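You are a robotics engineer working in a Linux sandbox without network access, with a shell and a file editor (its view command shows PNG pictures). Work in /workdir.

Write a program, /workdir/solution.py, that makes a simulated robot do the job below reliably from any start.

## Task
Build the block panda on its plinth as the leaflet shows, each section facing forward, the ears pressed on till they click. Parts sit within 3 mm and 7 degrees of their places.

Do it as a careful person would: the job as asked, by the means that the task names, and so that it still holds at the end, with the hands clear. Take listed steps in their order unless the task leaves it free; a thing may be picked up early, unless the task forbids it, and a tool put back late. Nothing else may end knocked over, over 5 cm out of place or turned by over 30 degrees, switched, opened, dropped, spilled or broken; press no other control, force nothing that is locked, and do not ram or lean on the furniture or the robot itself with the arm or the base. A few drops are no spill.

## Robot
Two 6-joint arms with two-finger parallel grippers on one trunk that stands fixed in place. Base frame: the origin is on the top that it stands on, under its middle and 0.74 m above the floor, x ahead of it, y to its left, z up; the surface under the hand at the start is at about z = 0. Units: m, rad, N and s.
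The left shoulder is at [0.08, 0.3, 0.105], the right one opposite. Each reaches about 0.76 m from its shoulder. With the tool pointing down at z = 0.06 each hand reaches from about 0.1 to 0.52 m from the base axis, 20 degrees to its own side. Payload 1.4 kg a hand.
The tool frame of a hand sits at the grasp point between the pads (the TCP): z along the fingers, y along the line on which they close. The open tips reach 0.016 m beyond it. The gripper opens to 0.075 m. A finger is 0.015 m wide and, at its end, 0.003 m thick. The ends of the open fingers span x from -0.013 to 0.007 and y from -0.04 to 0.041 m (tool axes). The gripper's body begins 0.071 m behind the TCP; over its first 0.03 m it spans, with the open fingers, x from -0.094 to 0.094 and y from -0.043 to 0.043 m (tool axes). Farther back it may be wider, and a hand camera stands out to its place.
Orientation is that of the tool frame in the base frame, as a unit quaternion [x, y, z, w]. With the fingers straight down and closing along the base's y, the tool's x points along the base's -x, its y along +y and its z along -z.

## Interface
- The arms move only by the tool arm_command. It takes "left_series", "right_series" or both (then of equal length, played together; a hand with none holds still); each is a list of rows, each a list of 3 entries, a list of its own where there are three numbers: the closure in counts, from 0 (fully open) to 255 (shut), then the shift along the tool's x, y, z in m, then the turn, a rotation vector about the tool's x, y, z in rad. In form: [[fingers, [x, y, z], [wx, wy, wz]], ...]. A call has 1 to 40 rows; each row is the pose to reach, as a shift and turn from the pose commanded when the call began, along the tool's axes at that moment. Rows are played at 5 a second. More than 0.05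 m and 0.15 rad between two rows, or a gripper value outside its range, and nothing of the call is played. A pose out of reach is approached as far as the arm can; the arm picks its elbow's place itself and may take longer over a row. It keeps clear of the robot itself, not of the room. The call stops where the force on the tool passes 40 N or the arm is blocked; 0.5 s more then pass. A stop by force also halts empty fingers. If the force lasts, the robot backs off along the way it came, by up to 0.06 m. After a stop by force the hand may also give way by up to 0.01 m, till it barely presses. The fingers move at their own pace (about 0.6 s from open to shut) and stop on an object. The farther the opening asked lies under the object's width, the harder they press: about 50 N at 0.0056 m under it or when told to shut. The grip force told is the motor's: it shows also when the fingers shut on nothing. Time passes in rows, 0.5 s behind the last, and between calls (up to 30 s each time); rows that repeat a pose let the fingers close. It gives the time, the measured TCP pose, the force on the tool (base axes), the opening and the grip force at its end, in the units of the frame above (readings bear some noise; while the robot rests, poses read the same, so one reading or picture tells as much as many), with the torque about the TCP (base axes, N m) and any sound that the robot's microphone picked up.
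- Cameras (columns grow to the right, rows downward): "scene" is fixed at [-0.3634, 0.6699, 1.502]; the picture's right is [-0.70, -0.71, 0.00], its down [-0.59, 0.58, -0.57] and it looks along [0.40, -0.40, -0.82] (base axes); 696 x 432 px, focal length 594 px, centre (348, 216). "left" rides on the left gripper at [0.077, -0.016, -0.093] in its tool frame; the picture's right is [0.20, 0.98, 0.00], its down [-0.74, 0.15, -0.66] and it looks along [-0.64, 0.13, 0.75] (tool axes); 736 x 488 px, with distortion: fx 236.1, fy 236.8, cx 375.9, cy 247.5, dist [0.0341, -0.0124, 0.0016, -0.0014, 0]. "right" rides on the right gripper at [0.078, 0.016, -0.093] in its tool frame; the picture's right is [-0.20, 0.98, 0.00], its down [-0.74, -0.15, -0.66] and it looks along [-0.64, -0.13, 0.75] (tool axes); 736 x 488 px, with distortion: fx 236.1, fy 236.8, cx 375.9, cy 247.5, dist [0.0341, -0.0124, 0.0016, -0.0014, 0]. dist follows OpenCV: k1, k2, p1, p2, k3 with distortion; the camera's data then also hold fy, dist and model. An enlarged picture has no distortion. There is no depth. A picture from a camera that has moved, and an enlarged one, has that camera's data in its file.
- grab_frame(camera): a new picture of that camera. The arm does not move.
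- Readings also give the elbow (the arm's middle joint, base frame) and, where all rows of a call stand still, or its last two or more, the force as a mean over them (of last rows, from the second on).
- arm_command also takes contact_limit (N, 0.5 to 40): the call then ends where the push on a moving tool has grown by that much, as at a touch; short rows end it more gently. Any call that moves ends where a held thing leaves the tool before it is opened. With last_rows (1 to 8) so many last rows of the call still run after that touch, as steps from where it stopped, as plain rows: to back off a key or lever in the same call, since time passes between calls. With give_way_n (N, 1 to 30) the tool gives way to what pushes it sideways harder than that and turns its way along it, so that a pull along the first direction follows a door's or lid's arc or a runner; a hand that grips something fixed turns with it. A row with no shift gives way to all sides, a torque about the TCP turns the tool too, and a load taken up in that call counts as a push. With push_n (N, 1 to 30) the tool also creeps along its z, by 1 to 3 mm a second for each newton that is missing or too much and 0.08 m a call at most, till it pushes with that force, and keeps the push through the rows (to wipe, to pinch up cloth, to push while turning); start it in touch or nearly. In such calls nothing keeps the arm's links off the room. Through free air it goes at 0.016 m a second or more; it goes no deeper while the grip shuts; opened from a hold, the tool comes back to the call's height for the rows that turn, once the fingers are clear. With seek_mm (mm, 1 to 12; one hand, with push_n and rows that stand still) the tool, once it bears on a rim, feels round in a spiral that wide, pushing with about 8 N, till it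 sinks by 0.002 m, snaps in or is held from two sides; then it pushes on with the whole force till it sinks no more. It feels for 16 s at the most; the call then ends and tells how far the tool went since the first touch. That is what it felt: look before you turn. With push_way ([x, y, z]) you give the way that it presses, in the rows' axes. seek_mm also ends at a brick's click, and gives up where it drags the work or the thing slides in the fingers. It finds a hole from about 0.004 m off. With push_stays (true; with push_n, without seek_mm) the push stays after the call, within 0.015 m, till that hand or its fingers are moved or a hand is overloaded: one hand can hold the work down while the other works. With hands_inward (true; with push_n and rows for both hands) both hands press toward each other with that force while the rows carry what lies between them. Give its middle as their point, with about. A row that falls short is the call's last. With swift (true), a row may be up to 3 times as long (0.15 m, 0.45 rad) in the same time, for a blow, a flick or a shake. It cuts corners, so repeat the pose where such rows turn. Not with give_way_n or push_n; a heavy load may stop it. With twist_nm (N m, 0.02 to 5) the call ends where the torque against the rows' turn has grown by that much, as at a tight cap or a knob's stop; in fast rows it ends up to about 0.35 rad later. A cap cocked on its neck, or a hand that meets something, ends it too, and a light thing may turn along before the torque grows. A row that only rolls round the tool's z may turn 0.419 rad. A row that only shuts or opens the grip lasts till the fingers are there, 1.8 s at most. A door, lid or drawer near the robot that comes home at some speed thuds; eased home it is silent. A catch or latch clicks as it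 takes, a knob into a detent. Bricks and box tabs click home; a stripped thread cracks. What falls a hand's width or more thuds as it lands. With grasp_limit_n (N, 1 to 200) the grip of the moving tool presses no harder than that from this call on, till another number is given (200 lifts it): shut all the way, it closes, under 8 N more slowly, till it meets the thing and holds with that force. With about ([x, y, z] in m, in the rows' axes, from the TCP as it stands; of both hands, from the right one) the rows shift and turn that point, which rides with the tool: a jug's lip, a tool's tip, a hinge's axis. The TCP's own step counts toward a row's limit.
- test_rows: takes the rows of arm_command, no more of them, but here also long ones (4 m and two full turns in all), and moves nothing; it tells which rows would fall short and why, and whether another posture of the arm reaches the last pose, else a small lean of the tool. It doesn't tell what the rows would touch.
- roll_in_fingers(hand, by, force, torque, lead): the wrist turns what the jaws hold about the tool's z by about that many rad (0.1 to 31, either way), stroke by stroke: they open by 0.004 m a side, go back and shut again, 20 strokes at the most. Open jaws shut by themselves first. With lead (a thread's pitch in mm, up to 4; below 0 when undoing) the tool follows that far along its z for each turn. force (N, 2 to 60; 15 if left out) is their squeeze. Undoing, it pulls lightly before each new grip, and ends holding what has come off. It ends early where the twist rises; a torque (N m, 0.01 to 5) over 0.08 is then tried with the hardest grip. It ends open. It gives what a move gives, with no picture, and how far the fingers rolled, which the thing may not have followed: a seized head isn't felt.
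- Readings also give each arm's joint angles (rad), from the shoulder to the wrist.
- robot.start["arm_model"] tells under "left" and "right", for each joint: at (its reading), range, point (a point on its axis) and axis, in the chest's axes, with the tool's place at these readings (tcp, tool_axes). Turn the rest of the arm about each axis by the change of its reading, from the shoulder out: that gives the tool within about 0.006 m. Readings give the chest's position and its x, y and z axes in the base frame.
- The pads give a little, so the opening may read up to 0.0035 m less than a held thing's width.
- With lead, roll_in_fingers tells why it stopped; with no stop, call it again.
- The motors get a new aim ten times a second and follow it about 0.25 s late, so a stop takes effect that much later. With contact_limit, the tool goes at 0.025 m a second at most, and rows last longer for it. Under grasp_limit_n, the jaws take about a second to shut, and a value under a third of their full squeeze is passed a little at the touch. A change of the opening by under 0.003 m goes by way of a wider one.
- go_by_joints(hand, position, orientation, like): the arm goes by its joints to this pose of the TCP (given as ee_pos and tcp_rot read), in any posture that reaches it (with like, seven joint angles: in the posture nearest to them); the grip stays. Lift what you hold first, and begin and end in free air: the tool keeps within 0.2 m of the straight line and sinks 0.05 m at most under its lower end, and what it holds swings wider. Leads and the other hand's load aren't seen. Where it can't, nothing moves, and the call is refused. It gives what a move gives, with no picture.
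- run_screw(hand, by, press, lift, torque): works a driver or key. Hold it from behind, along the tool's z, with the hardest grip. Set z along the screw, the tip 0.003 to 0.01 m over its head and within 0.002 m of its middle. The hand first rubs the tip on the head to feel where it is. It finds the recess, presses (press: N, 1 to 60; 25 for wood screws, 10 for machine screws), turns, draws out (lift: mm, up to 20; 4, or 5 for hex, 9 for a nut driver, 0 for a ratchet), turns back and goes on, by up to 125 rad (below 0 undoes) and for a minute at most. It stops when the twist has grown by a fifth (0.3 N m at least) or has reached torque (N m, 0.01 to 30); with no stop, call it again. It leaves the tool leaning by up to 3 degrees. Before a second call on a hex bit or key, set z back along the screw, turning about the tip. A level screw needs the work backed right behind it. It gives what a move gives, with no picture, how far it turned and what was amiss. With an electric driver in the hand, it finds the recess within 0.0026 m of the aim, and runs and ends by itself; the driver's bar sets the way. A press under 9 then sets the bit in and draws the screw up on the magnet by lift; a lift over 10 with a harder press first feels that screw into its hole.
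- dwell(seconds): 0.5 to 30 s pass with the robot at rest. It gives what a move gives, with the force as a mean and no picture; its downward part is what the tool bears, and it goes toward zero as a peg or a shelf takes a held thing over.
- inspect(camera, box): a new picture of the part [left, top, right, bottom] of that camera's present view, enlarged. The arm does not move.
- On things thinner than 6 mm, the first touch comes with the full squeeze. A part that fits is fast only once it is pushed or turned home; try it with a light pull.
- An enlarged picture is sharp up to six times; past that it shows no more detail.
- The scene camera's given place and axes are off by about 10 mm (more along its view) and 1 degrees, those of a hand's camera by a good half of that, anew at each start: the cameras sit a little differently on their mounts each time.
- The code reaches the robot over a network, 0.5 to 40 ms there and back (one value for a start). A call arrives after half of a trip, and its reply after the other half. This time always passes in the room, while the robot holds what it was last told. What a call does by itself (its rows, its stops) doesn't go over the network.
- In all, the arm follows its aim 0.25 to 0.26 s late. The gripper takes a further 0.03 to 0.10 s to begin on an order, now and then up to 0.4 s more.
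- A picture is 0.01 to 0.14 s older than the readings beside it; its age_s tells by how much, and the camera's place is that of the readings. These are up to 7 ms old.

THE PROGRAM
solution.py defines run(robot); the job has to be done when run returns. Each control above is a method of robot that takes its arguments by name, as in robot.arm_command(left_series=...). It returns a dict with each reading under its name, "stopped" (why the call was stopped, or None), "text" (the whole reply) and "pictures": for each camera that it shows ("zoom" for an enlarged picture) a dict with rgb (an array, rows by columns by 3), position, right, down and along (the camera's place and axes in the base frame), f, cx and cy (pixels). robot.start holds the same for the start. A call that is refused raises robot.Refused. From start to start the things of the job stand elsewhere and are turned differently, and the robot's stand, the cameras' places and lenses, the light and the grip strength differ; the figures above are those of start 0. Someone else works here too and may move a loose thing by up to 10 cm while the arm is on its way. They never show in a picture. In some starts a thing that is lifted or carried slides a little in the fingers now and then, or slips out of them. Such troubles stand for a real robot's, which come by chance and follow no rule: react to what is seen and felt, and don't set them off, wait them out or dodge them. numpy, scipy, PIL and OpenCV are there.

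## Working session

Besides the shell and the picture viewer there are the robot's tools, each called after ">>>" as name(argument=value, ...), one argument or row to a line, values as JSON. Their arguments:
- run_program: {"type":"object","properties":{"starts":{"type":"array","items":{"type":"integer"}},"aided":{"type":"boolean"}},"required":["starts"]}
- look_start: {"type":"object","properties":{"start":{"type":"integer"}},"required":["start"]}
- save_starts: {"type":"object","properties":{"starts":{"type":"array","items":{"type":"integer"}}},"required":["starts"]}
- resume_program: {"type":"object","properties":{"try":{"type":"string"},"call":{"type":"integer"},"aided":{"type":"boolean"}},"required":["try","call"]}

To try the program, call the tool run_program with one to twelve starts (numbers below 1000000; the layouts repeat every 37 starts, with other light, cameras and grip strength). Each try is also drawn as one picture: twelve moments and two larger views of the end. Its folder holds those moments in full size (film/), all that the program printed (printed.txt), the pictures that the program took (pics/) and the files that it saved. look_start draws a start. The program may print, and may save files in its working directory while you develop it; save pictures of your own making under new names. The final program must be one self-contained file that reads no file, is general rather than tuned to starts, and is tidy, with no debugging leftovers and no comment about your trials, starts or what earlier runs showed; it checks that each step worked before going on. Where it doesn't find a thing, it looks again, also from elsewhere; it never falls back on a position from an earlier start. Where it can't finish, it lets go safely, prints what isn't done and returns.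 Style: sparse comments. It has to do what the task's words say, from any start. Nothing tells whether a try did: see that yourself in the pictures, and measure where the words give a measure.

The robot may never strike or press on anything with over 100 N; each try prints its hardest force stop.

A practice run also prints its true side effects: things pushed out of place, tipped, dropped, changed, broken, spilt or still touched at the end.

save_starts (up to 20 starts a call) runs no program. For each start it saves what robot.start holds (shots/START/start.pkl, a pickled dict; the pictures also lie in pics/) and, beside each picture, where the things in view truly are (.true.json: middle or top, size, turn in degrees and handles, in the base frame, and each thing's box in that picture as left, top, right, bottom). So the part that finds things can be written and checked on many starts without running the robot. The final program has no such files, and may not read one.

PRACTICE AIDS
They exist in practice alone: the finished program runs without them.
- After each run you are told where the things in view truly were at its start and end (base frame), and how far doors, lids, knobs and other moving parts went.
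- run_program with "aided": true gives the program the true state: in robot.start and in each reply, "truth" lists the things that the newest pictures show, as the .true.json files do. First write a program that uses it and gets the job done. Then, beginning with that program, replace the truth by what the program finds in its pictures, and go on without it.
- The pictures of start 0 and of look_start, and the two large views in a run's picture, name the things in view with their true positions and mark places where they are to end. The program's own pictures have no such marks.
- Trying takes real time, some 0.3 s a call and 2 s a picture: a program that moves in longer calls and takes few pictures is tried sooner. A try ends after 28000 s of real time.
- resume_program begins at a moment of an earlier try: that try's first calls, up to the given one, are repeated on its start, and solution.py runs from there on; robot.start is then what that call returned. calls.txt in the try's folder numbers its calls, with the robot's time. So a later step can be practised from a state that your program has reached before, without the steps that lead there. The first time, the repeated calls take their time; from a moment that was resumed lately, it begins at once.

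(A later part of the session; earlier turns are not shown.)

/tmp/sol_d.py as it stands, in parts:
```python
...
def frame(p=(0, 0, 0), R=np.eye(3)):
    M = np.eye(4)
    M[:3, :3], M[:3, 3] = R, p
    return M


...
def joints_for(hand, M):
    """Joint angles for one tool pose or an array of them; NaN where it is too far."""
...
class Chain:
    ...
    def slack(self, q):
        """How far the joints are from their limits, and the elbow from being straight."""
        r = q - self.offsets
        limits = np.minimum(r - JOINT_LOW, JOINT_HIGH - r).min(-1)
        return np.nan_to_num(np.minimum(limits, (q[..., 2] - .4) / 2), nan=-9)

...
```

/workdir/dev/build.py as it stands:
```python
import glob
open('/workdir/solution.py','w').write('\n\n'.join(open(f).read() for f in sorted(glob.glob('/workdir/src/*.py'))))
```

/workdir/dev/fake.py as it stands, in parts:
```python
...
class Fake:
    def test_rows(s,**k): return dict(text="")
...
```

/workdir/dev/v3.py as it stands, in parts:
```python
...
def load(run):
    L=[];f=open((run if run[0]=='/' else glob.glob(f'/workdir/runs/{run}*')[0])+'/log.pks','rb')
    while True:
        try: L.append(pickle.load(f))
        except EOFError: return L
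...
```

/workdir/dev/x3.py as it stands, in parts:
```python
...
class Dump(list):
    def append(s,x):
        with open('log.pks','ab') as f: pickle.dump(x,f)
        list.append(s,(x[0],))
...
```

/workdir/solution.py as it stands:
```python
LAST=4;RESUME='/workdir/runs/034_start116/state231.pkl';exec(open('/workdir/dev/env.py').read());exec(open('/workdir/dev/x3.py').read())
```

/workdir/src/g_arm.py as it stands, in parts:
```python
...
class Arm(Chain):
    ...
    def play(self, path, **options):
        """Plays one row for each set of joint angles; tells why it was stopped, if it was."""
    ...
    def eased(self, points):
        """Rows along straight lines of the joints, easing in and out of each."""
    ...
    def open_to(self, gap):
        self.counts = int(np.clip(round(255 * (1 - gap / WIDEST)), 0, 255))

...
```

```bash
cd /workdir; grep -v "  reach" runs/036_start116/detail.txt | cut -c1-260; grep -c "  reach" runs/036_start116/detail.txt
```

```text
STATE call 231 built 4 t 377 377
PLAN 1.1s ('arm', 'right', True, 0, 32, 'tilt', 36, 35)
  play l 10  err [-0.7 -0.3  1.8 -0.1  0.1 -0.2] F [2. 1. 1.] gap 75.0  
travel 2.8s left [0.44 0.3  0.26] [-0.7 -0.3  1.8 -0.1  0.1 -0.2]
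  play r 18  err [ 0.  -0.7  0.4 -0.3  0.1 -0. ] F [ 0. -0.  1.] gap 41.4  
travel 6.9s right [0.11 0.16 0.09] [ 0.  -0.7  0.4 -0.3  0.1 -0. ]
  refit 1 0.3s arm [1.03 0.96 0.51] [-2.   4.1  4.8  0.6  0.6  0.9]
  play r 2 {'contact_limit': 20} err [ 1.6 -0.1 -2.1  0.3 -0.3 -0. ] F [-0. -3.  0.] gap 41.4  
  play r 5 {'contact_limit': 12} err [ 1.4 -0.6 11.5  0.3 -0.3  0. ] F [-0. -0.  1.] gap 41.4 STOP out of reach {'right hand out of reach, approached as far as the arm can': "row 3 (row 3: the arm would meet the robot's body; short by 0.003 m and 0.0 rad)"}
  play r 3 {'contact_limit': 19} err [ 1.4 -0.6 11.5  0.3 -0.3  0. ] F [1. 0. 1.] gap 41.4 STOP out of reach {'right hand out of reach, approached as far as the arm can': "row 1 (row 1: the arm would meet the robot's body; short by 0.006 m and 0.0 rad)"}
TROUBLE the fingers do not get round the arm
  play r 4  err [-0.2  0.5 -0.1 -0.   0.  -0. ] F [ 0.  1. -1.] gap 41.4  
  play r 17  err [ 0.2  0.5  0.1 -0.1  0.   0.2] F [3. 1. 1.] gap 75.0  
travel 3.8s right [ 0.36 -0.18  0.14] [ 0.2  0.5  0.1 -0.1  0.   0.2]
  refit 2 1.8s plinth [0.97 0.99 0.33] [ 2.5  0.9 -1.1  0.5 -0.   0.1]
STATE call 245 built 4 t 393 393
PLAN 7.5s ('arm', 'right', True, 0, 32, 'tilt', 54, 54)
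  play r 18  err [ 0.9  1.   1.1  0.1  0.3 -0.4] F [0. 0. 2.] gap 41.0  
travel 3.7s right [0.11 0.18 0.09] [ 0.9  1.   1.1  0.1  0.3 -0.4]
  refit 5 0.3s arm [1.03 0.96 0.44] [ 1.   0.9  0.2 -0.   0.2  0. ]
  play r 2 {'contact_limit': 20} err [ 0.6 -1.  -1.1  0.   0.2 -0.2] F [ 0. -0.  2.] gap 41.0  
  play r 5 {'contact_limit': 12} err [ 1.8  0.8 10.5  0.2 -0.5 -0.2] F [ 1. -3.  2.] gap 41.0 STOP out of reach {'right hand out of reach, approached as far as the arm can': "row 4 (row 4: the arm would meet the robot's body; short by 0.007 m and 0.0 rad)"}
  play r 3 {'contact_limit': 19} err [ 1.8  0.4  9.9  0.1 -0.5 -0.2] F [ 0. -1.  2.] gap 40.8 STOP out of reach {'right hand out of reach, approached as far as the arm can': "row 1 (row 1: the arm would meet the robot's body; short by 0.007 m and 0.0 rad)"}
TROUBLE the fingers do not get round the arm
  play r 4  err [-1.1 -1.  -4.  -0.5  0.1  0.3] F [ 0. -0. -1.] gap 41.0  
  play r 16  err [ 1.1 -0.5  0.9  0.3  0.2  0.1] F [ 0.  0. -1.] gap 75.0  
travel 3.6s right [ 0.35 -0.1   0.19] [ 1.1 -0.5  0.9  0.3  0.2  0.1]
  refit 6 0.7s plinth [0.98 0.97 0.33] [-1.  -1.5  1.1 -0.5  0.6 -0.1]
STATE call 279 built 4 t 410 410
PLAN 20.5s ('arm', 'right', True, 0, 32, 'tilt', 60, 60)
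  play r 16  err [-0.4  1.4  0.3 -0.1 -0.3 -0.1] F [-1. -0.  3.] gap 41.0  
travel 2.8s right [0.11 0.18 0.09] [-0.4  1.4  0.3 -0.1 -0.3 -0.1]
  refit 9 0.2s arm [1.03 0.95 0.38] [-0.3  0.3  0.7  0.1 -0.  -0.5]
  play r 2 {'contact_limit': 20} err [ 1.3  0.4 -0.7  0.  -0.1  0.2] F [-0. -1.  1.] gap 41.0  
  play r 5 {'contact_limit': 12} err [ 2.8  0.7  7.1  0.7 -0.2 -0.6] F [ 1. -1.  1.] gap 40.8 STOP out of reach {'right hand out of reach, approached as far as the arm can': "row 4 (row 4: the arm would meet the robot's body; short by 0.004 m and 0.0 rad)"}
  play r 3 {'contact_limit': 19} err [ 2.8  0.7  7.1  0.7 -0.2 -0.6] F [ 0. -1.  2.] gap 40.8 STOP out of reach {'right hand out of reach, approached as far as the arm can': "row 1 (row 1: the arm would meet the robot's body; short by 0.003 m and 0.0 rad)"}
TROUBLE the fingers do not get round the arm
  play r 4  err [-2.1 -0.4 -5.7 -0.6  0.2  0.6] F [ 1. -0. -1.] gap 41.0  
  play r 20  err [ 0.7 -0.1  0.  -0.1  0.1  0.3] F [0. 0. 0.] gap 75.0  
travel 4.6s right [ 0.37 -0.15  0.13] [ 0.7 -0.1  0.  -0.1  0.1  0.3]
  refit 10 0.6s plinth [0.97 0.99 0.32] [-0.   2.4 -0.4  0.3  0.3 -0.1]
 guess 12 0.6s  [ 0.57 -0.32] [('ear', -1915, [0.47, 0.89, 0.21]), ('foot', -2335, [0.14, 0.75, 0.24])]
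 guess 13 1.0s tipped [ 0.57 -0.32] [('foot', -1638, [0.33, 0.87, 0.37]), ('ear', -1640, [0.36, 0.88, 0.36])]
STATE call 368 built 4 t 428 428
PLAN 2.7s ('arm', 'right', True, 0, 32, 'tilt', 36, 36)
  play r 17  err [-3.3  1.8  0.3  0.1  0.3  0.3] F [0. 2. 1.] gap 41.0  
travel 3.5s right [0.1  0.17 0.09] [-3.3  1.8  0.3  0.1  0.3  0.3]
  refit 15 0.2s arm [1.04 0.96 0.48] [-0.  -0.8 -1.4  0.  -0.2 -0.4]
  play r 2 {'contact_limit': 20} err [-0.2  1.2  1.4 -0.2  0.1 -0. ] F [1. 0. 2.] gap 41.0  
  play r 5 {'contact_limit': 12} err [ 3.  -1.4  3.1 -0.1 -0.1 -0.5] F [ 0. -4. -1.] gap 41.0 STOP out of reach {'right hand out of reach, approached as far as the arm can': "row 4 (row 4: the arm would meet the robot's body; short by 0.004 m and 0.0 rad)"}
  play r 2 {'contact_limit': 19} err [ 2.1 -0.8  3.3 -0.  -0.1 -0.4] F [-1. -2.  1.] gap 41.0 STOP out of reach {'right hand out of reach, approached as far as the arm can': "row 1 (row 1: the arm would meet the robot's body; short by 0.004 m and 0.017 rad)"}
  play r 3  err [-0.  -0.4 -0.2 -0.1  0.  -0. ] F [-0.  0. -0.] gap 31.0  
  play r 4  err [ 0.7 -0.  -9.8 -0.5 -0.1 -0.1] F [  0.   1. -17.] gap 31.0  
  play r 2 {'contact_limit': 20} err [ 0.4  0.1 -7.4 -0.8 -0.  -0.1] F [ -1.   9. -28.] gap 31.0  
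  play r 2 {'contact_limit': 20} err [-0.6 -0.8 -8.5 -1.2  0.2  0. ] F [-1.  5. -5.] gap 31.2 STOP stopped in row 2 (right hand): the force on the tool passed its limit  
  refit 16 0.3s arm [0.98 0.97 0.51] [ 3.3  0.2 -0.9 -0.6 -2.9 -0.1]
  refit 17 1.0s arm [0.98 0.97 0.51] [ 3.3  0.2 -0.9 -0.6 -2.9 -0.1]
 grip [ 1.47 -3.25  4.13  2.47  0.06 -1.57]
  play r 24  err [ 0.2  1.8  3.3  0.5 -0.4  0.1] F [-3. -0. -2.] gap 31.2  
travel 10.4s right [ 0.4  -0.18  0.11] [ 0.2  1.8  3.3  0.5 -0.4  0.1]
  refit 18 0.7s plinth [0.82 0.79 0.41] [-0.5  0.4  0.1  0.  -0.8 -0.2]
  refit 19 0.6s arm [0.99 0.98 0.51] [ 0.1  0.2 -0.3  0.  -0.  -0.1]
 see 3.0s arm [ 7.8  1.6 27.  -0.3  0.5  0.2] own [-0.   0.1 -0.   0. ]
  play r 3 {'contact_limit': 20} err [-1.  -0.6 -0.9 -0.1  0.6 -0.1] F [ 4. -0.  0.] gap 31.2  
  play r 2 {'contact_limit': 20} err [ 0.  -1.1 -0.6 -0.  -0.  -0.2] F [-4.  0. -2.] gap 31.2  
  refit 20 0.5s plinth [0.82 0.89 0.43] [-0.5 -0.4 -0.   0.1  0.1 -0. ]
  refit 21 0.5s arm [0.99 0.97 0.52] [ 0.   0.2 -0.1 -0.  -0.  -0.1]
 see 2.6s arm [ 0.8  0.7 13.1  0.1 -0.1 -0.2] own [-0.1  0.1 -0.2  0. ]
  play r 7 {'contact_limit': 12} err [0.4 0.5 3.  0.3 0.  0. ] F [-1. -1.  6.] gap 31.2  
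  refit 22 0.5s plinth [0.8  0.91 0.44] [ 0.2  0.4 -0.5  0.  -0.1  0. ]
  refit 23 0.7s arm [0.98 0.97 0.53] [-0.2 -0.6  0.3  0.2 -0.  -0.1]
 see 2.9s arm [-0.5 -0.   0.5 -0.1  0.3  0. ] own [-0.   0.1 -0.1  0. ]
  play r 3  err [ 0.4  0.  -1.9  0.1  0.2 -0. ] F [0. 0. 2.] gap 42.2  
  play r 4  err [-0.7  0.6 -2.7  0.  -0.1  0.1] F [-1. -0. -1.] gap 42.2  
  refit 24 0.5s plinth [0.82 0.8  0.39] [-0.2 -0.1  1.7 -0.1 -0.2  0. ]
  refit 25 1.2s arm [1.03 0.98 0.52] [-0.5 -0.4  2.3  0.4 -0.4 -1. ]
 see 3.3s arm [ 0.6 -0.   1.1  0.3  0.4 -1. ] own [-0.3  0.3 -0.4 -0. ]
STATE call 393 built 5 t 463 463
109
```

```bash
cd /workdir && grep -l "robot's body" runs/0[23]*/detail.txt | while read f; do echo "$f $(grep -c "robot's body" $f)"; done; cat > dev/p1.py <<'EOF'
def run(robot):
    arms=[Arm(robot,h) for h in HANDS]
    for a,b in zip(arms,arms[::-1]): a.other=b
    for a in arms: a.open_to(.04);a.play(a.eased([RESTS[6]]))
    rng=np.random.default_rng(1);out=[];t0=time.time()
    while len(out)<2500 and time.time()-t0<330:
        arm=arms[rng.integers(2)]
        M=frame(rng.uniform([-.02,-.25,.0],[.2,.25,.2]),Rotation.from_euler('ZYX',rng.uniform([-np.pi,-.9,-.4],[np.pi,.9,.4])).as_matrix()@DOWN[:3,:3])
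        q=joints_for(arm.hand,M)
        if not arm.slack(q)>5*DEG: continue
        above=np.array([q[0],-.2,1.8,.9,np.pi/2,q[5]])
        rows=arm.rows([*np.linspace(arm.q,above,6)[1:],*np.linspace(above,q,7)[1:]])
        try: text=robot.test_rows(**{arm.hand+'_series':rows})['text']
        except robot.Refused as e: continue
        out.append((arm.hand,q,text))
    pickle.dump(out,open('probe.pkl','wb'));print(len(out),time.time()-t0)
EOF
echo "exec(open('/workdir/dev/env.py').read());exec(open('/workdir/dev/p1.py').read())" > solution.py
```

```text
runs/020_start5/detail.txt 3
runs/023_start5/detail.txt 1
runs/031_start25/detail.txt 1
runs/032_start85/detail.txt 1
runs/034_start116/detail.txt 11
runs/036_start116/detail.txt 8
```

>>> run_program(
  starts=[0],
)

```text
start 0: the program ran to its end; ended at 15 s after 707 calls; force stops 0; side effects: none; picture: runs/037_start0/film.png
truly, at the start (base frame, m): weighted plinth middle [0.354, 0.019, 0.022], turned 14.0 degrees; hip section middle [0.101, 0.097, 0.017], turned -96.0 degrees; belly section middle [0.345, -0.139, 0.029], turned -12.0 degrees; panda arm middle [0.267, 0.282, 0.036], turned 93.0 degrees; panda leg middle [0.565, 0.295, 0.014], turned -108.0 degrees; panda foot middle [0.244, 0.171, 0.021], turned 111.0 degrees; panda arm middle [0.535, -0.269, 0.027], turned 33.0 degrees; panda leg middle [0.277, -0.214, 0.023], turned -73.0 degrees; panda foot middle [0.165, -0.28, 0.012], turned -6.0 degrees; shoulder section middle [0.424, 0.271, 0.026], turned 83.0 degrees; panda scarf middle [0.251, -0.345, 0.023], turned 21.0 degrees; snout section middle [0.35, 0.32, 0.026], turned -90.0 degrees; eye section middle [0.443, -0.246, 0.026], turned -173.0 degrees; head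 top middle [0.345, -0.31, 0.023], turned -90.0 degrees; panda ear middle [0.168, 0.201, 0.012], turned -175.0 degrees; panda ear middle [0.417, -0.35, 0.021], turned 179.0 degrees
truly, at the end (base frame, m): weighted plinth middle [0.354, 0.019, 0.022], turned 14.0 degrees; hip section middle [0.101, 0.097, 0.017], turned -96.0 degrees; belly section middle [0.345, -0.139, 0.029], turned -12.0 degrees; panda arm middle [0.267, 0.282, 0.036], turned 93.0 degrees; panda leg middle [0.565, 0.295, 0.014], turned -108.0 degrees; panda arm middle [0.535, -0.269, 0.027], turned 33.0 degrees; panda leg middle [0.277, -0.214, 0.023], turned -73.0 degrees; panda foot middle [0.165, -0.28, 0.012], turned -6.0 degrees; shoulder section middle [0.424, 0.271, 0.026], turned 83.0 degrees; panda scarf middle [0.251, -0.345, 0.023], turned 21.0 degrees; snout section middle [0.35, 0.32, 0.026], turned -90.0 degrees; eye section middle [0.443, -0.246, 0.026], turned -173.0 degrees; head top middle [0.345, -0.31, 0.023], turned -90.0 degrees; panda ear middle [0.417, -0.35, 0.021], turned 179.0 degrees; red t-shirt middle [0.315, 0.699, 0.024], its own corners (two of the hem, then the upper outer ends) [[0.345, 0.706, 0.001], [0.323, 0.718, 0.001], [0.266, 0.675, 0.001], [0.331, 0.779, 0.007]], the middle of its top edge [0.316, 0.638, 0.01], 23% lying open
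705 330.4128201007843
```

```bash
cd /workdir && ls && wc -l src/*.py && cat src/e_room.py
```

```text
dev
m.png
pics
runs
shots
solution.py
src
start0
   113 src/a_base.py
   174 src/b_parts.py
    63 src/c_arm.py
   448 src/d_vision.py
   267 src/e_room.py
   400 src/f_plan.py
   207 src/g_arm.py
   527 src/h_sight.py
   516 src/i_job.py
  2715 total
# ---------------------------------------------------------------- keeping clear

def balls(points, radius):
    points = np.reshape(points, (-1, 3))
    return np.c_[points, np.full(len(points), radius)]


def moved(M, B):
    P = apply(M, B[:, :3])
    return np.concatenate([P, np.broadcast_to(B[:, 3:], P.shape[:-1] + (1,))], -1)


def finger_balls():
    out = []
    for z in np.array([16, 11, 5, -1, -7, -13, -21, -30, -39, -48, -56, -70]) * MM:
        a, b, t = [np.interp(-z, -FINGER[:, 0], column) for column in FINGER.T[1:]]
        step = 7 * MM + (16 * MM - z) / 10
        out += [balls([[x, t, z] for x in spaced(a, b, step)], (16 * MM - z) / 40),
                balls([[x, 0, z] for x in spaced(a, b, 2.5 * step)], 0)]
    return np.concatenate(out)


FINGER_BALLS = finger_balls()
BODY_BALLS = np.r_[balls([[x, y, -.082] for x in spaced(-.084, -.004, .02) for y in spaced(-.04, .04, .02)], .018),
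                   balls(spaced([-.044, 0, -.115], [-.044, 0, -.175], .02), .038), balls([-.08, 0, -.115], .028)]
CAMERA_BALLS = np.r_[balls([.085, -.017, -.102], .02), balls(spaced([-.01, 0, -.117], [.07, -.015, -.107], .012), .01)]
LINK_BALLS = {1: balls(spaced([0, 0, 0], [0, 0, UPPER_ARM], .04), .045),
              2: np.r_[balls(spaced([.04, 0, .05], [FOREARM[0], 0, FOREARM[1]], .035), .045), balls([0, 0, 0], .055)],
              3: balls([[0, 0, -.035], [0, 0, -WRIST], [.06, 0, -WRIST]], .045)}


def hand_balls(hand, gap):
    finger = FINGER_BALLS + [0, gap / 2, 0, 0]
    return np.r_[finger, finger * [1, -1, 1, 1], BODY_BALLS, CAMERA_BALLS * [1, SIDE[hand], 1, 1]]


@functools.lru_cache(None)
def part_balls(shape):
    return balls(np.r_[skin(shape.lo, shape.hi, .012), shape.pegs + [0, 0, PEG_HEIGHT]], 1 * MM)


def solid(pose, lo, hi, rounding=0.):
    """A rounded box as one row: axes, middle, half size, rounding."""
    lo, hi = np.array(lo, float), np.array(hi, float)
    return np.r_[pose[:3, :3].ravel(), apply(pose, (lo + hi) / 2), (hi - lo) / 2, rounding]


def solids(shape, pose):
    return [solid(pose, lo, hi, RIB * (k < len(shape.boxes)) / 2) for k, (lo, hi) in enumerate(shape.hull)]


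def box_distance(P, S):
    """From each of the points to each of the solids."""
    R = S[:, :9].reshape(-1, 3, 3)
    d = abs(P @ R - S[:, None, 9:12] @ R) - S[:, None, 12:15]
    return np.sqrt((np.maximum(d, 0) ** 2).sum(2)) + np.minimum(d.max(2), 0) - S[:, 15:]


def clearance(B, S, enough=.03):
    """How far a set of balls, or each of an array of such sets, is from the solids."""
    flat = B.reshape(-1, 4)
    out = np.full(len(flat), enough)
    lo, hi = flat[:, :3].min(0), flat[:, :3].max(0)
    reach = flat[:, 3].max() + enough
    half = (abs(S[:, :9]).reshape(-1, 3, 3) @ S[:, 12:15, None])[..., 0] + S[:, 15:] + reach
    near = ((S[:, 9:12] + half > lo) & (S[:, 9:12] - half < hi)).all(1)
    if len(flat) < 1000:
        if near.any():
            out = np.minimum(out, box_distance(flat[:, :3], S[near]).min(0) - flat[:, 3])
    else:
        x, y, z, r = np.ascontiguousarray(flat.T)
        for s, h in zip(S[near], half[near] - reach + enough):
            k = np.flatnonzero((z - r < s[11] + h[2]) & (abs(x - s[9]) - r < h[0]) & (abs(y - s[10]) - r < h[1]))
            out[k] = np.minimum(out[k], box_distance(flat[k, :3], s[None])[0] - r[k])
    return out.reshape(B.shape[:-1]).min(-1)


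HERE = np.eye(4)
STAND = [solid(HERE, (-2, -2, -1), (2, 2, 0)),
         solid(HERE, (-.012, -.012, -.1), (.012, .012, .06), .038), solid(HERE, (-.1, 0, .1), (0, 0, .7), .025),
         *[solid(shift(.06, y), *box) for y in (.3, -.3) for box in
           [((-.037, -.101, 0), (.037, .101, .012)), ((0, 0, .012), (0, 0, .1), .058)]]]
MAT_SIZE = np.array([.308, .778, .009])
RIM_WIDTH, RIM_HEIGHT, MAT_TO_WALL, MAT_TO_SIDE = 6 * MM, 13 * MM, .41, .83
LEAFLET_WIDTH, LEAFLET_LENGTH, LEAFLET_LEAN = .42, .3, 25 * DEG
GRID_STEP = 5 * MM
GRID = np.stack(np.meshgrid(spaced(-.1, .75, GRID_STEP), spaced(-.8, .85, GRID_STEP), 0, indexing='ij'), -1)[:, :, 0]


def side_walls(pose, distance):
    return [solid(pose, (-2, distance, 0), (2, 2, 2)), solid(pose, (-2, -2, 0), (2, -distance, 2))]


def mat_solids(pose):
    w, d = MAT_SIZE[:2] / 2
    rims = [solid(pose @ turn(2, k * np.pi / 2), (a, -b - RIM_WIDTH, 0), (a + RIM_WIDTH, b + RIM_WIDTH, RIM_HEIGHT))
            for k, (a, b) in enumerate([(w, d), (d, w)] * 2)]
    return rims + [solid(pose, (-w, -d, 0), (w, d, MAT_SIZE[2])), solid(pose, (MAT_TO_WALL, -2, 0), (1, 2, 2))]


def leaflet_solids(pose, extra=0.):
    """The leaflet's frame lies at the middle of its foot, with x to its back."""
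    w = LEAFLET_WIDTH / 2 + extra
    return [solid(pose @ turn(1, LEAFLET_LEAN), (0, -w, 0), (.01, w, LEAFLET_LENGTH), 3 * MM),
            solid(pose, (0, -w, 0), (.19, w, .006)), solid(pose, (.08, -w, 0), (.19, w, .17))]


class Thing:
    def __init__(self, kind, pose):
        self.kind, self.shape, self.pose = kind, SHAPES[kind], pose
        self.step, self.lead, self.looks = None, 0, 0

    def middle(self):
        return apply(self.pose, self.shape.middle)

    def body(self):
        return self.shape, self.pose

    def upright(self):
        return self.pose[2, 2] > .8

    def way(self):
        return nearest_rest(self.shape, self.pose)

    def overlaps(self, other):
        inner = skin(self.shape.lo + 5 * MM, self.shape.hi - 5 * MM, .008)
        inner = inner[box_distance(inner, np.array(solids(self.shape, HERE))).min(0) < -4 * MM]
        return clearance(balls(apply(self.pose, inner), 0), np.array(solids(*other.body()))) < -2 * MM


def lying(shape, way):
    """The pose of a part turned that way, resting on the ground with its middle over the origin."""
    M = way @ frame(-shape.middle)
    return shift(z=-apply(M, shape.corners)[:, 2].min()) @ M


@functools.lru_cache(None)
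def rests(shape):
    """The ways in which a part can lie on level ground; the first is upright."""
    planes = np.unique(np.round(ConvexHull(shape.corners).equations, 5), axis=0)
    normals, heights = planes[:, :3], -planes @ [*shape.middle, 1]
    feet = shape.middle + normals * heights[:, None]
    downs = normals[((feet @ normals.T + planes[:, 3]).max(1) < .02 * MM) & (normals[:, 2] > -.9)]
    return [HERE] + [frame(R=Rotation.align_vectors([UP], [-down])[0].as_matrix()) for down in downs]


def nearest_rest(shape, pose):
    return max(rests(shape), key=lambda way: way[2, :3] @ pose[2, :3])


def settled(shape, pose):
    """The pose into which a part falls that is let go with an edge on the ground."""
    P = apply(pose, shape.corners)
    return about(P[P[:, 2].argmin()], swing(pose[:3, :3] @ nearest_rest(shape, pose)[2, :3], UP)) @ pose


def widened(S, margin):
    return np.array(S) + np.eye(16)[15] * margin


class Room:
    """What is known to stand on the table."""

    def __init__(self):
        self.things, self.held = [], []
        self.plinth = self.mat = self.leaflet = None
        self.floor = np.zeros(GRID.shape[:2])

    def obstacles(self, without=(), extra=()):
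        out = STAND + list(extra)
        out += side_walls(HERE, .53) if self.mat is None else mat_solids(self.mat) + side_walls(self.mat, MAT_TO_SIDE)
        out += leaflet_solids(shift(.46), .6) if self.leaflet is None else leaflet_solids(self.leaflet)
        return np.array(out + [s for t in self.things if t not in without for s in solids(t.shape, t.pose)])

    def level(self, point):
        """The height of the surface under the point."""
        on_mat = self.mat is not None and (abs(apply(inv(self.mat), point))[:2] < MAT_SIZE[:2] / 2).all()
        tops = [apply(t.pose, hi)[2] for t in self.built().values() if t.pose[2, 3] < point[2] + .015
                for lo, hi in t.shape.boxes if (abs(2 * apply(inv(t.pose), point) - lo - hi) < hi - lo)[:2].all()]
        return max([MAT_SIZE[2] * on_mat] + tops)

    def built(self):
        return {t.step: t for t in self.things if t.step is not None}

    def loose(self, kind=None):
        return [t for t in self.things if t.step is None and kind in (None, t.kind)]

    def place(self, n):
        return self.plinth.pose @ STEPS[n].place

    def move_stack(self, pose):
        motion = pose @ inv(self.plinth.pose)
        for thing in self.built().values():
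            thing.pose = pose if thing is self.plinth else motion @ thing.pose

    def seen_free(self, point):
        """Whether the ground has been seen around there."""
        i, j = np.round((point[:2] - GRID[0, 0, :2]) / GRID_STEP).astype(int)
        return (self.floor[i - 8:i + 9, j - 8:j + 9] > 0).mean() > .8


RESTS = [np.array([pan, -.15, 1.65, .75, np.pi / 2, 0]) for pan in spaced(-.85, 0, .05)]


class Chain:
    """An arm's geometry. Its joint angles are the true ones: the readings plus the zero offsets."""

    def __init__(self, hand):
        self.hand, self.offsets = hand, np.zeros(6)
        self.q = self.rest = RESTS[-1]
        self.gap, self.other = WIDEST, None

    def tool(self, q=None):
        return links(self.hand, self.q if q is None else q)[-1]

    def slack(self, q):
        """How far the joints are from their limits, and the elbow from being straight."""
        r = q - self.offsets
        limits = np.minimum(r - JOINT_LOW, JOINT_HIGH - r).min(-1)
        return np.nan_to_num(np.minimum(limits, (q[..., 2] - .4) / 2), nan=-9)

    def reserve(self, q):
        """How much further the wrist may bend; the command has to lead the soft joint by some degrees."""
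        return JOINT_HIGH[3] - 3 * DEG - np.nan_to_num(q[..., 3]) + self.offsets[3]

    def solve(self, M, pivot=None):
        """Joints for the pose, leaning outward about the pivot as far as the wrist's limit asks; and that lean."""
        pivot, total = M[:3, 3] if pivot is None else pivot, 0
        for _ in range(12):
            q = joints_for(self.hand, M)
            over = -self.reserve(q)
            if over < 2e-3:
                break
            pan = -SIDE[self.hand] * q[0]
            M = about(pivot, np.array([np.sin(pan), -np.cos(pan), 0]) * over * .7) @ M
            total += over * .7
        return (q if self.slack(q) > 0 else None), total

    def body(self, q, gap, load=None):
        L = links(self.hand, q)
        hand = hand_balls(self.hand, gap)
        hand = hand if load is None else np.r_[hand, load]
        return moved(L[-1], hand), [moved(L[k], b) for k, b in LINK_BALLS.items()]

    def outline(self, q=None):
        """The whole arm as a few solids."""
        L = links(self.hand, self.q if q is None else q)
        return [solid(L[1], (0, 0, 0), (0, 0, UPPER_ARM), .05),
                solid(L[2], (0, 0, .02), (FOREARM[0], 0, FOREARM[1]), .045),
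                solid(L[3], (0, 0, -WRIST), (.06, 0, 0), .045), solid(L[6], (-.08, -.04, -.18), (.085, .04, 0), .025)]

    def choose_rest(self, room):
        """The arm rests as far out to its side as the walls allow."""
        S = widened(room.obstacles(), .02)
        self.rest = next((q for q in RESTS if self.clear(q, WIDEST, S) > .02), RESTS[-1])

    def resting(self):
        return abs(self.q - self.rest).max() < .2

    def surroundings(self, room, without=()):
        """The obstacles, with the other arm at its rest."""
        return room.obstacles(without, widened(self.other.outline(self.other.rest), .025))

    def clear(self, q, gap, S, load=None):
        hand, (upper, *rest) = self.body(q, gap, load)
        own = solid(links(self.hand, q)[1], (0, 0, 0), (0, 0, UPPER_ARM), .048)
        return min(clearance(hand, np.r_[S, [own]]), clearance(np.concatenate([upper[4:], *rest]), S))
```

```bash
cd /workdir && cat src/c_arm.py && cat solution.py | head -40
```

```text
# ---------------------------------------------------------------- the arms

HANDS = ('left', 'right')
SIDE = {'left': 1, 'right': -1}
DOWN = np.diag([-1., 1, -1, 1])
JOINT_LOW = np.array([-2.583, -1.536, .035, -1.536, .035, -2.059])
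JOINT_HIGH = np.array([3.019, 2.059, 3.054, 1.536, 3.107, 2.059])
UPPER_ARM, FOREARM, WRIST, TOOL, CRANK = .264, (.245, .06), .0735, .1668, .044


def links(hand, q):
    """The frames of the six links, then that of the tool."""
    s = SIDE[hand]
    steps = [shift(.06, .3 * s) @ turn(2, -s * q[0]), shift(.02, 0, .105) @ turn(1, q[1]),
             shift(z=UPPER_ARM) @ turn(1, q[2] - np.pi / 2),
             shift(FOREARM[0], 0, FOREARM[1]) @ turn(1, q[3] - np.pi / 2),
             shift(z=-WRIST) @ turn(0, s * (q[4] - np.pi / 2)), turn(2, s * q[5]), shift(-CRANK, 0, -TOOL) @ DOWN]
    return list(itertools.accumulate(steps, np.matmul))


def joints_for(hand, M):
    """Joint angles for one tool pose or an array of them; NaN where it is too far."""
    s = SIDE[hand]
    x, z = M[..., :3, 0], M[..., :3, 2]
    w = M[..., :3, 3] - CRANK * x - TOOL * z - [.06, .3 * s, 0]
    pan = np.arctan2(w[..., 1], w[..., 0])
    c, n = np.cos(pan), np.sin(pan)
    (zr, zs), (xr, xs) = [(v[..., 0] * c + v[..., 1] * n, v[..., 1] * c - v[..., 0] * n) for v in (z, x)]
    pitch, yaw = np.arctan2(-zr, -z[..., 2]), np.arcsin(np.clip(zs, -1, 1))
    u = np.hypot(w[..., 0], w[..., 1]) + WRIST * np.sin(pitch) - .02
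    v = w[..., 2] + WRIST * np.cos(pitch) - .105
    d = np.hypot(u, v)
    cos = (UPPER_ARM ** 2 + d * d - norm(FOREARM) ** 2) / (2 * UPPER_ARM * d)
    lean = np.arctan2(u, v) - np.arccos(np.where(d < UPPER_ARM + norm(FOREARM), np.clip(cos, -1, 1), np.nan))
    dip = np.arctan2(FOREARM[1], FOREARM[0]) - np.arctan2(v - UPPER_ARM * np.cos(lean), u - UPPER_ARM * np.sin(lean))
    ahead, up = xr * np.cos(pitch) - x[..., 2] * np.sin(pitch), xr * np.sin(pitch) + x[..., 2] * np.cos(pitch)
    roll = np.arctan2(-xs * np.cos(yaw) - up * np.sin(yaw), -ahead)
    square = np.pi / 2
    return np.stack([-s * pan, lean, square + dip - lean, square + pitch - dip, square + s * yaw, s * roll], -1)


# A finger in cross sections: z, x from, x to, thickness.
FINGER = np.array([[16, -5.5, 5, 1.7], [14, -8, 6, 2.2], [-12, -32, 6, 6.5], [-32, -51, 6, 15],
                   [-45, -68, 6, 20.5], [-56, -94, 6, 25], [-72, -94, 6, 25]]) * MM
WIDEST = 75 * MM


def finger_shape(side):
    shape = Shape()
    rings = np.array([[[b, 0, z], [b, side * t, z], [a, side * t, z], [a, 0, z]][::side] for z, a, b, t in FINGER])
    shape.add(rings[0], BLACK, 0, rings[0, 0])
    for hi, lo in zip(rings, rings[1:]):
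        for i in range(4):
            shape.add([lo[i - 1], lo[i], hi[i], hi[i - 1]], BLACK, 2 + i, hi[0])
    shape.boxes.append([rings.min((0, 1)), rings.max((0, 1))])
    return shape.finish()


FINGERS = {side: finger_shape(side) for side in (1, -1)}


def fingers(gap):
    return [(FINGERS[side], shift(y=side * gap / 2)) for side in FINGERS]
exec(open('/workdir/dev/env.py').read());exec(open('/workdir/dev/p1.py').read())
```

```bash
cd /workdir && python dev/build.py && wc -l solution.py && cp solution.py /tmp/sol_e.py && cat dev/p1.py && python - <<'E'
import pickle,collections,re
d=pickle.load(open('runs/037_start0/probe.pkl','rb'))
print(len(d))
c=collections.Counter(re.sub(r'[-\d.]+','#',t)[:200] for h,q,t in d)
for k,v in c.most_common(20): print(v,k)
E
```

```text
2731 solution.py
def run(robot):
    arms=[Arm(robot,h) for h in HANDS]
    for a,b in zip(arms,arms[::-1]): a.other=b
    for a in arms: a.open_to(.04);a.play(a.eased([RESTS[6]]))
    rng=np.random.default_rng(1);out=[];t0=time.time()
    while len(out)<2500 and time.time()-t0<330:
        arm=arms[rng.integers(2)]
        M=frame(rng.uniform([-.02,-.25,.0],[.2,.25,.2]),Rotation.from_euler('ZYX',rng.uniform([-np.pi,-.9,-.4],[np.pi,.9,.4])).as_matrix()@DOWN[:3,:3])
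        q=joints_for(arm.hand,M)
        if not arm.slack(q)>5*DEG: continue
        above=np.array([q[0],-.2,1.8,.9,np.pi/2,q[5]])
        rows=arm.rows([*np.linspace(arm.q,above,6)[1:],*np.linspace(above,q,7)[1:]])
        try: text=robot.test_rows(**{arm.hand+'_series':rows})['text']
        except robot.Refused as e: continue
        out.append((arm.hand,q,text))
    pickle.dump(out,open('probe.pkl','wb'));print(len(out),time.time()-t0)
705
330 every row is in reach
23 right hand would fall short: row #, #, #, #, #, #, # (row #: the arm would meet the robot's body; short by # m and # rad; no clear posture reaches the last pose from here)
23 left hand would fall short: row #, #, #, #, #, #, # (row #: the arm would meet the robot's body; short by # m and # rad; no clear posture reaches the last pose from here; it does with the tool turned 
21 left hand would fall short: row #, #, #, #, #, #, # (row #: the arm would meet the robot's body; short by # m and # rad; no clear posture reaches the last pose from here)
20 right hand would fall short: row #, #, #, #, #, #, # (row #: the arm would meet the robot's body; short by # m and # rad; no clear posture reaches the last pose from here; it does with the tool turned
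20 right hand would fall short: row #, #, #, #, #, #, # (row #: the arm would meet the robot's body; short by # m and # rad; another posture of the arm reaches the last pose)
19 right hand would fall short: row #, # (row #: the arm would meet the robot's body; short by # m and # rad; no clear posture reaches the last pose from here)
19 right hand would fall short: row # (row #: joint # at its end (# is at the shoulder); short by # m and # rad; another posture of the arm reaches the last pose)
15 left hand would fall short: row # (row #: joint # at its end (# is at the shoulder); short by # m and # rad; another posture of the arm reaches the last pose)
14 left hand would fall short: row #, # (row #: the arm would meet the robot's body; short by # m and # rad; no clear posture reaches the last pose from here)
14 left hand would fall short: row # (row #: the arm would meet the robot's body; short by # m and # rad; no clear posture reaches the last pose from here)
13 left hand would fall short: row # (row #: the arm would meet the robot's body; short by # m and # rad; no clear posture reaches the last pose from here; it does with the tool turned by [#, #, #] rad a
12 left hand would fall short: row #, #, #, #, #, #, # (row #: the arm would meet the robot's body; short by # m and # rad; another posture of the arm reaches the last pose)
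10 right hand would fall short: row #, # (row #: the arm would meet the robot's body; short by # m and # rad; no clear posture reaches the last pose from here; it does with the tool turned by [#, #, #] r
9 right hand would fall short: row # (row #: the arm would meet the robot's body; short by # m and # rad; no clear posture reaches the last pose from here; it does with the tool turned by [#, #, #] rad 
9 right hand would fall short: row # (row #: the arm would meet the robot's body; short by # m and # rad; no clear posture reaches the last pose from here)
8 right hand would fall short: row #, #, #, #, #, #, # (row #: joint # at its end (# is at the shoulder); short by # m and # rad; another posture of the arm reaches the last pose)
7 right hand would fall short: row #, #, # (row #: the arm would meet the robot's body; short by # m and # rad; no clear posture reaches the last pose from here)
6 right hand would fall short: row # (row #: the arm would meet the robot's body; short by # m and # rad; another posture of the arm reaches the last pose)
6 left hand would fall short: row #, #, #, #, #, #, #, # (row #: the arm would meet the robot's body; short by # m and # rad; another posture of the arm reaches the last pose)
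```

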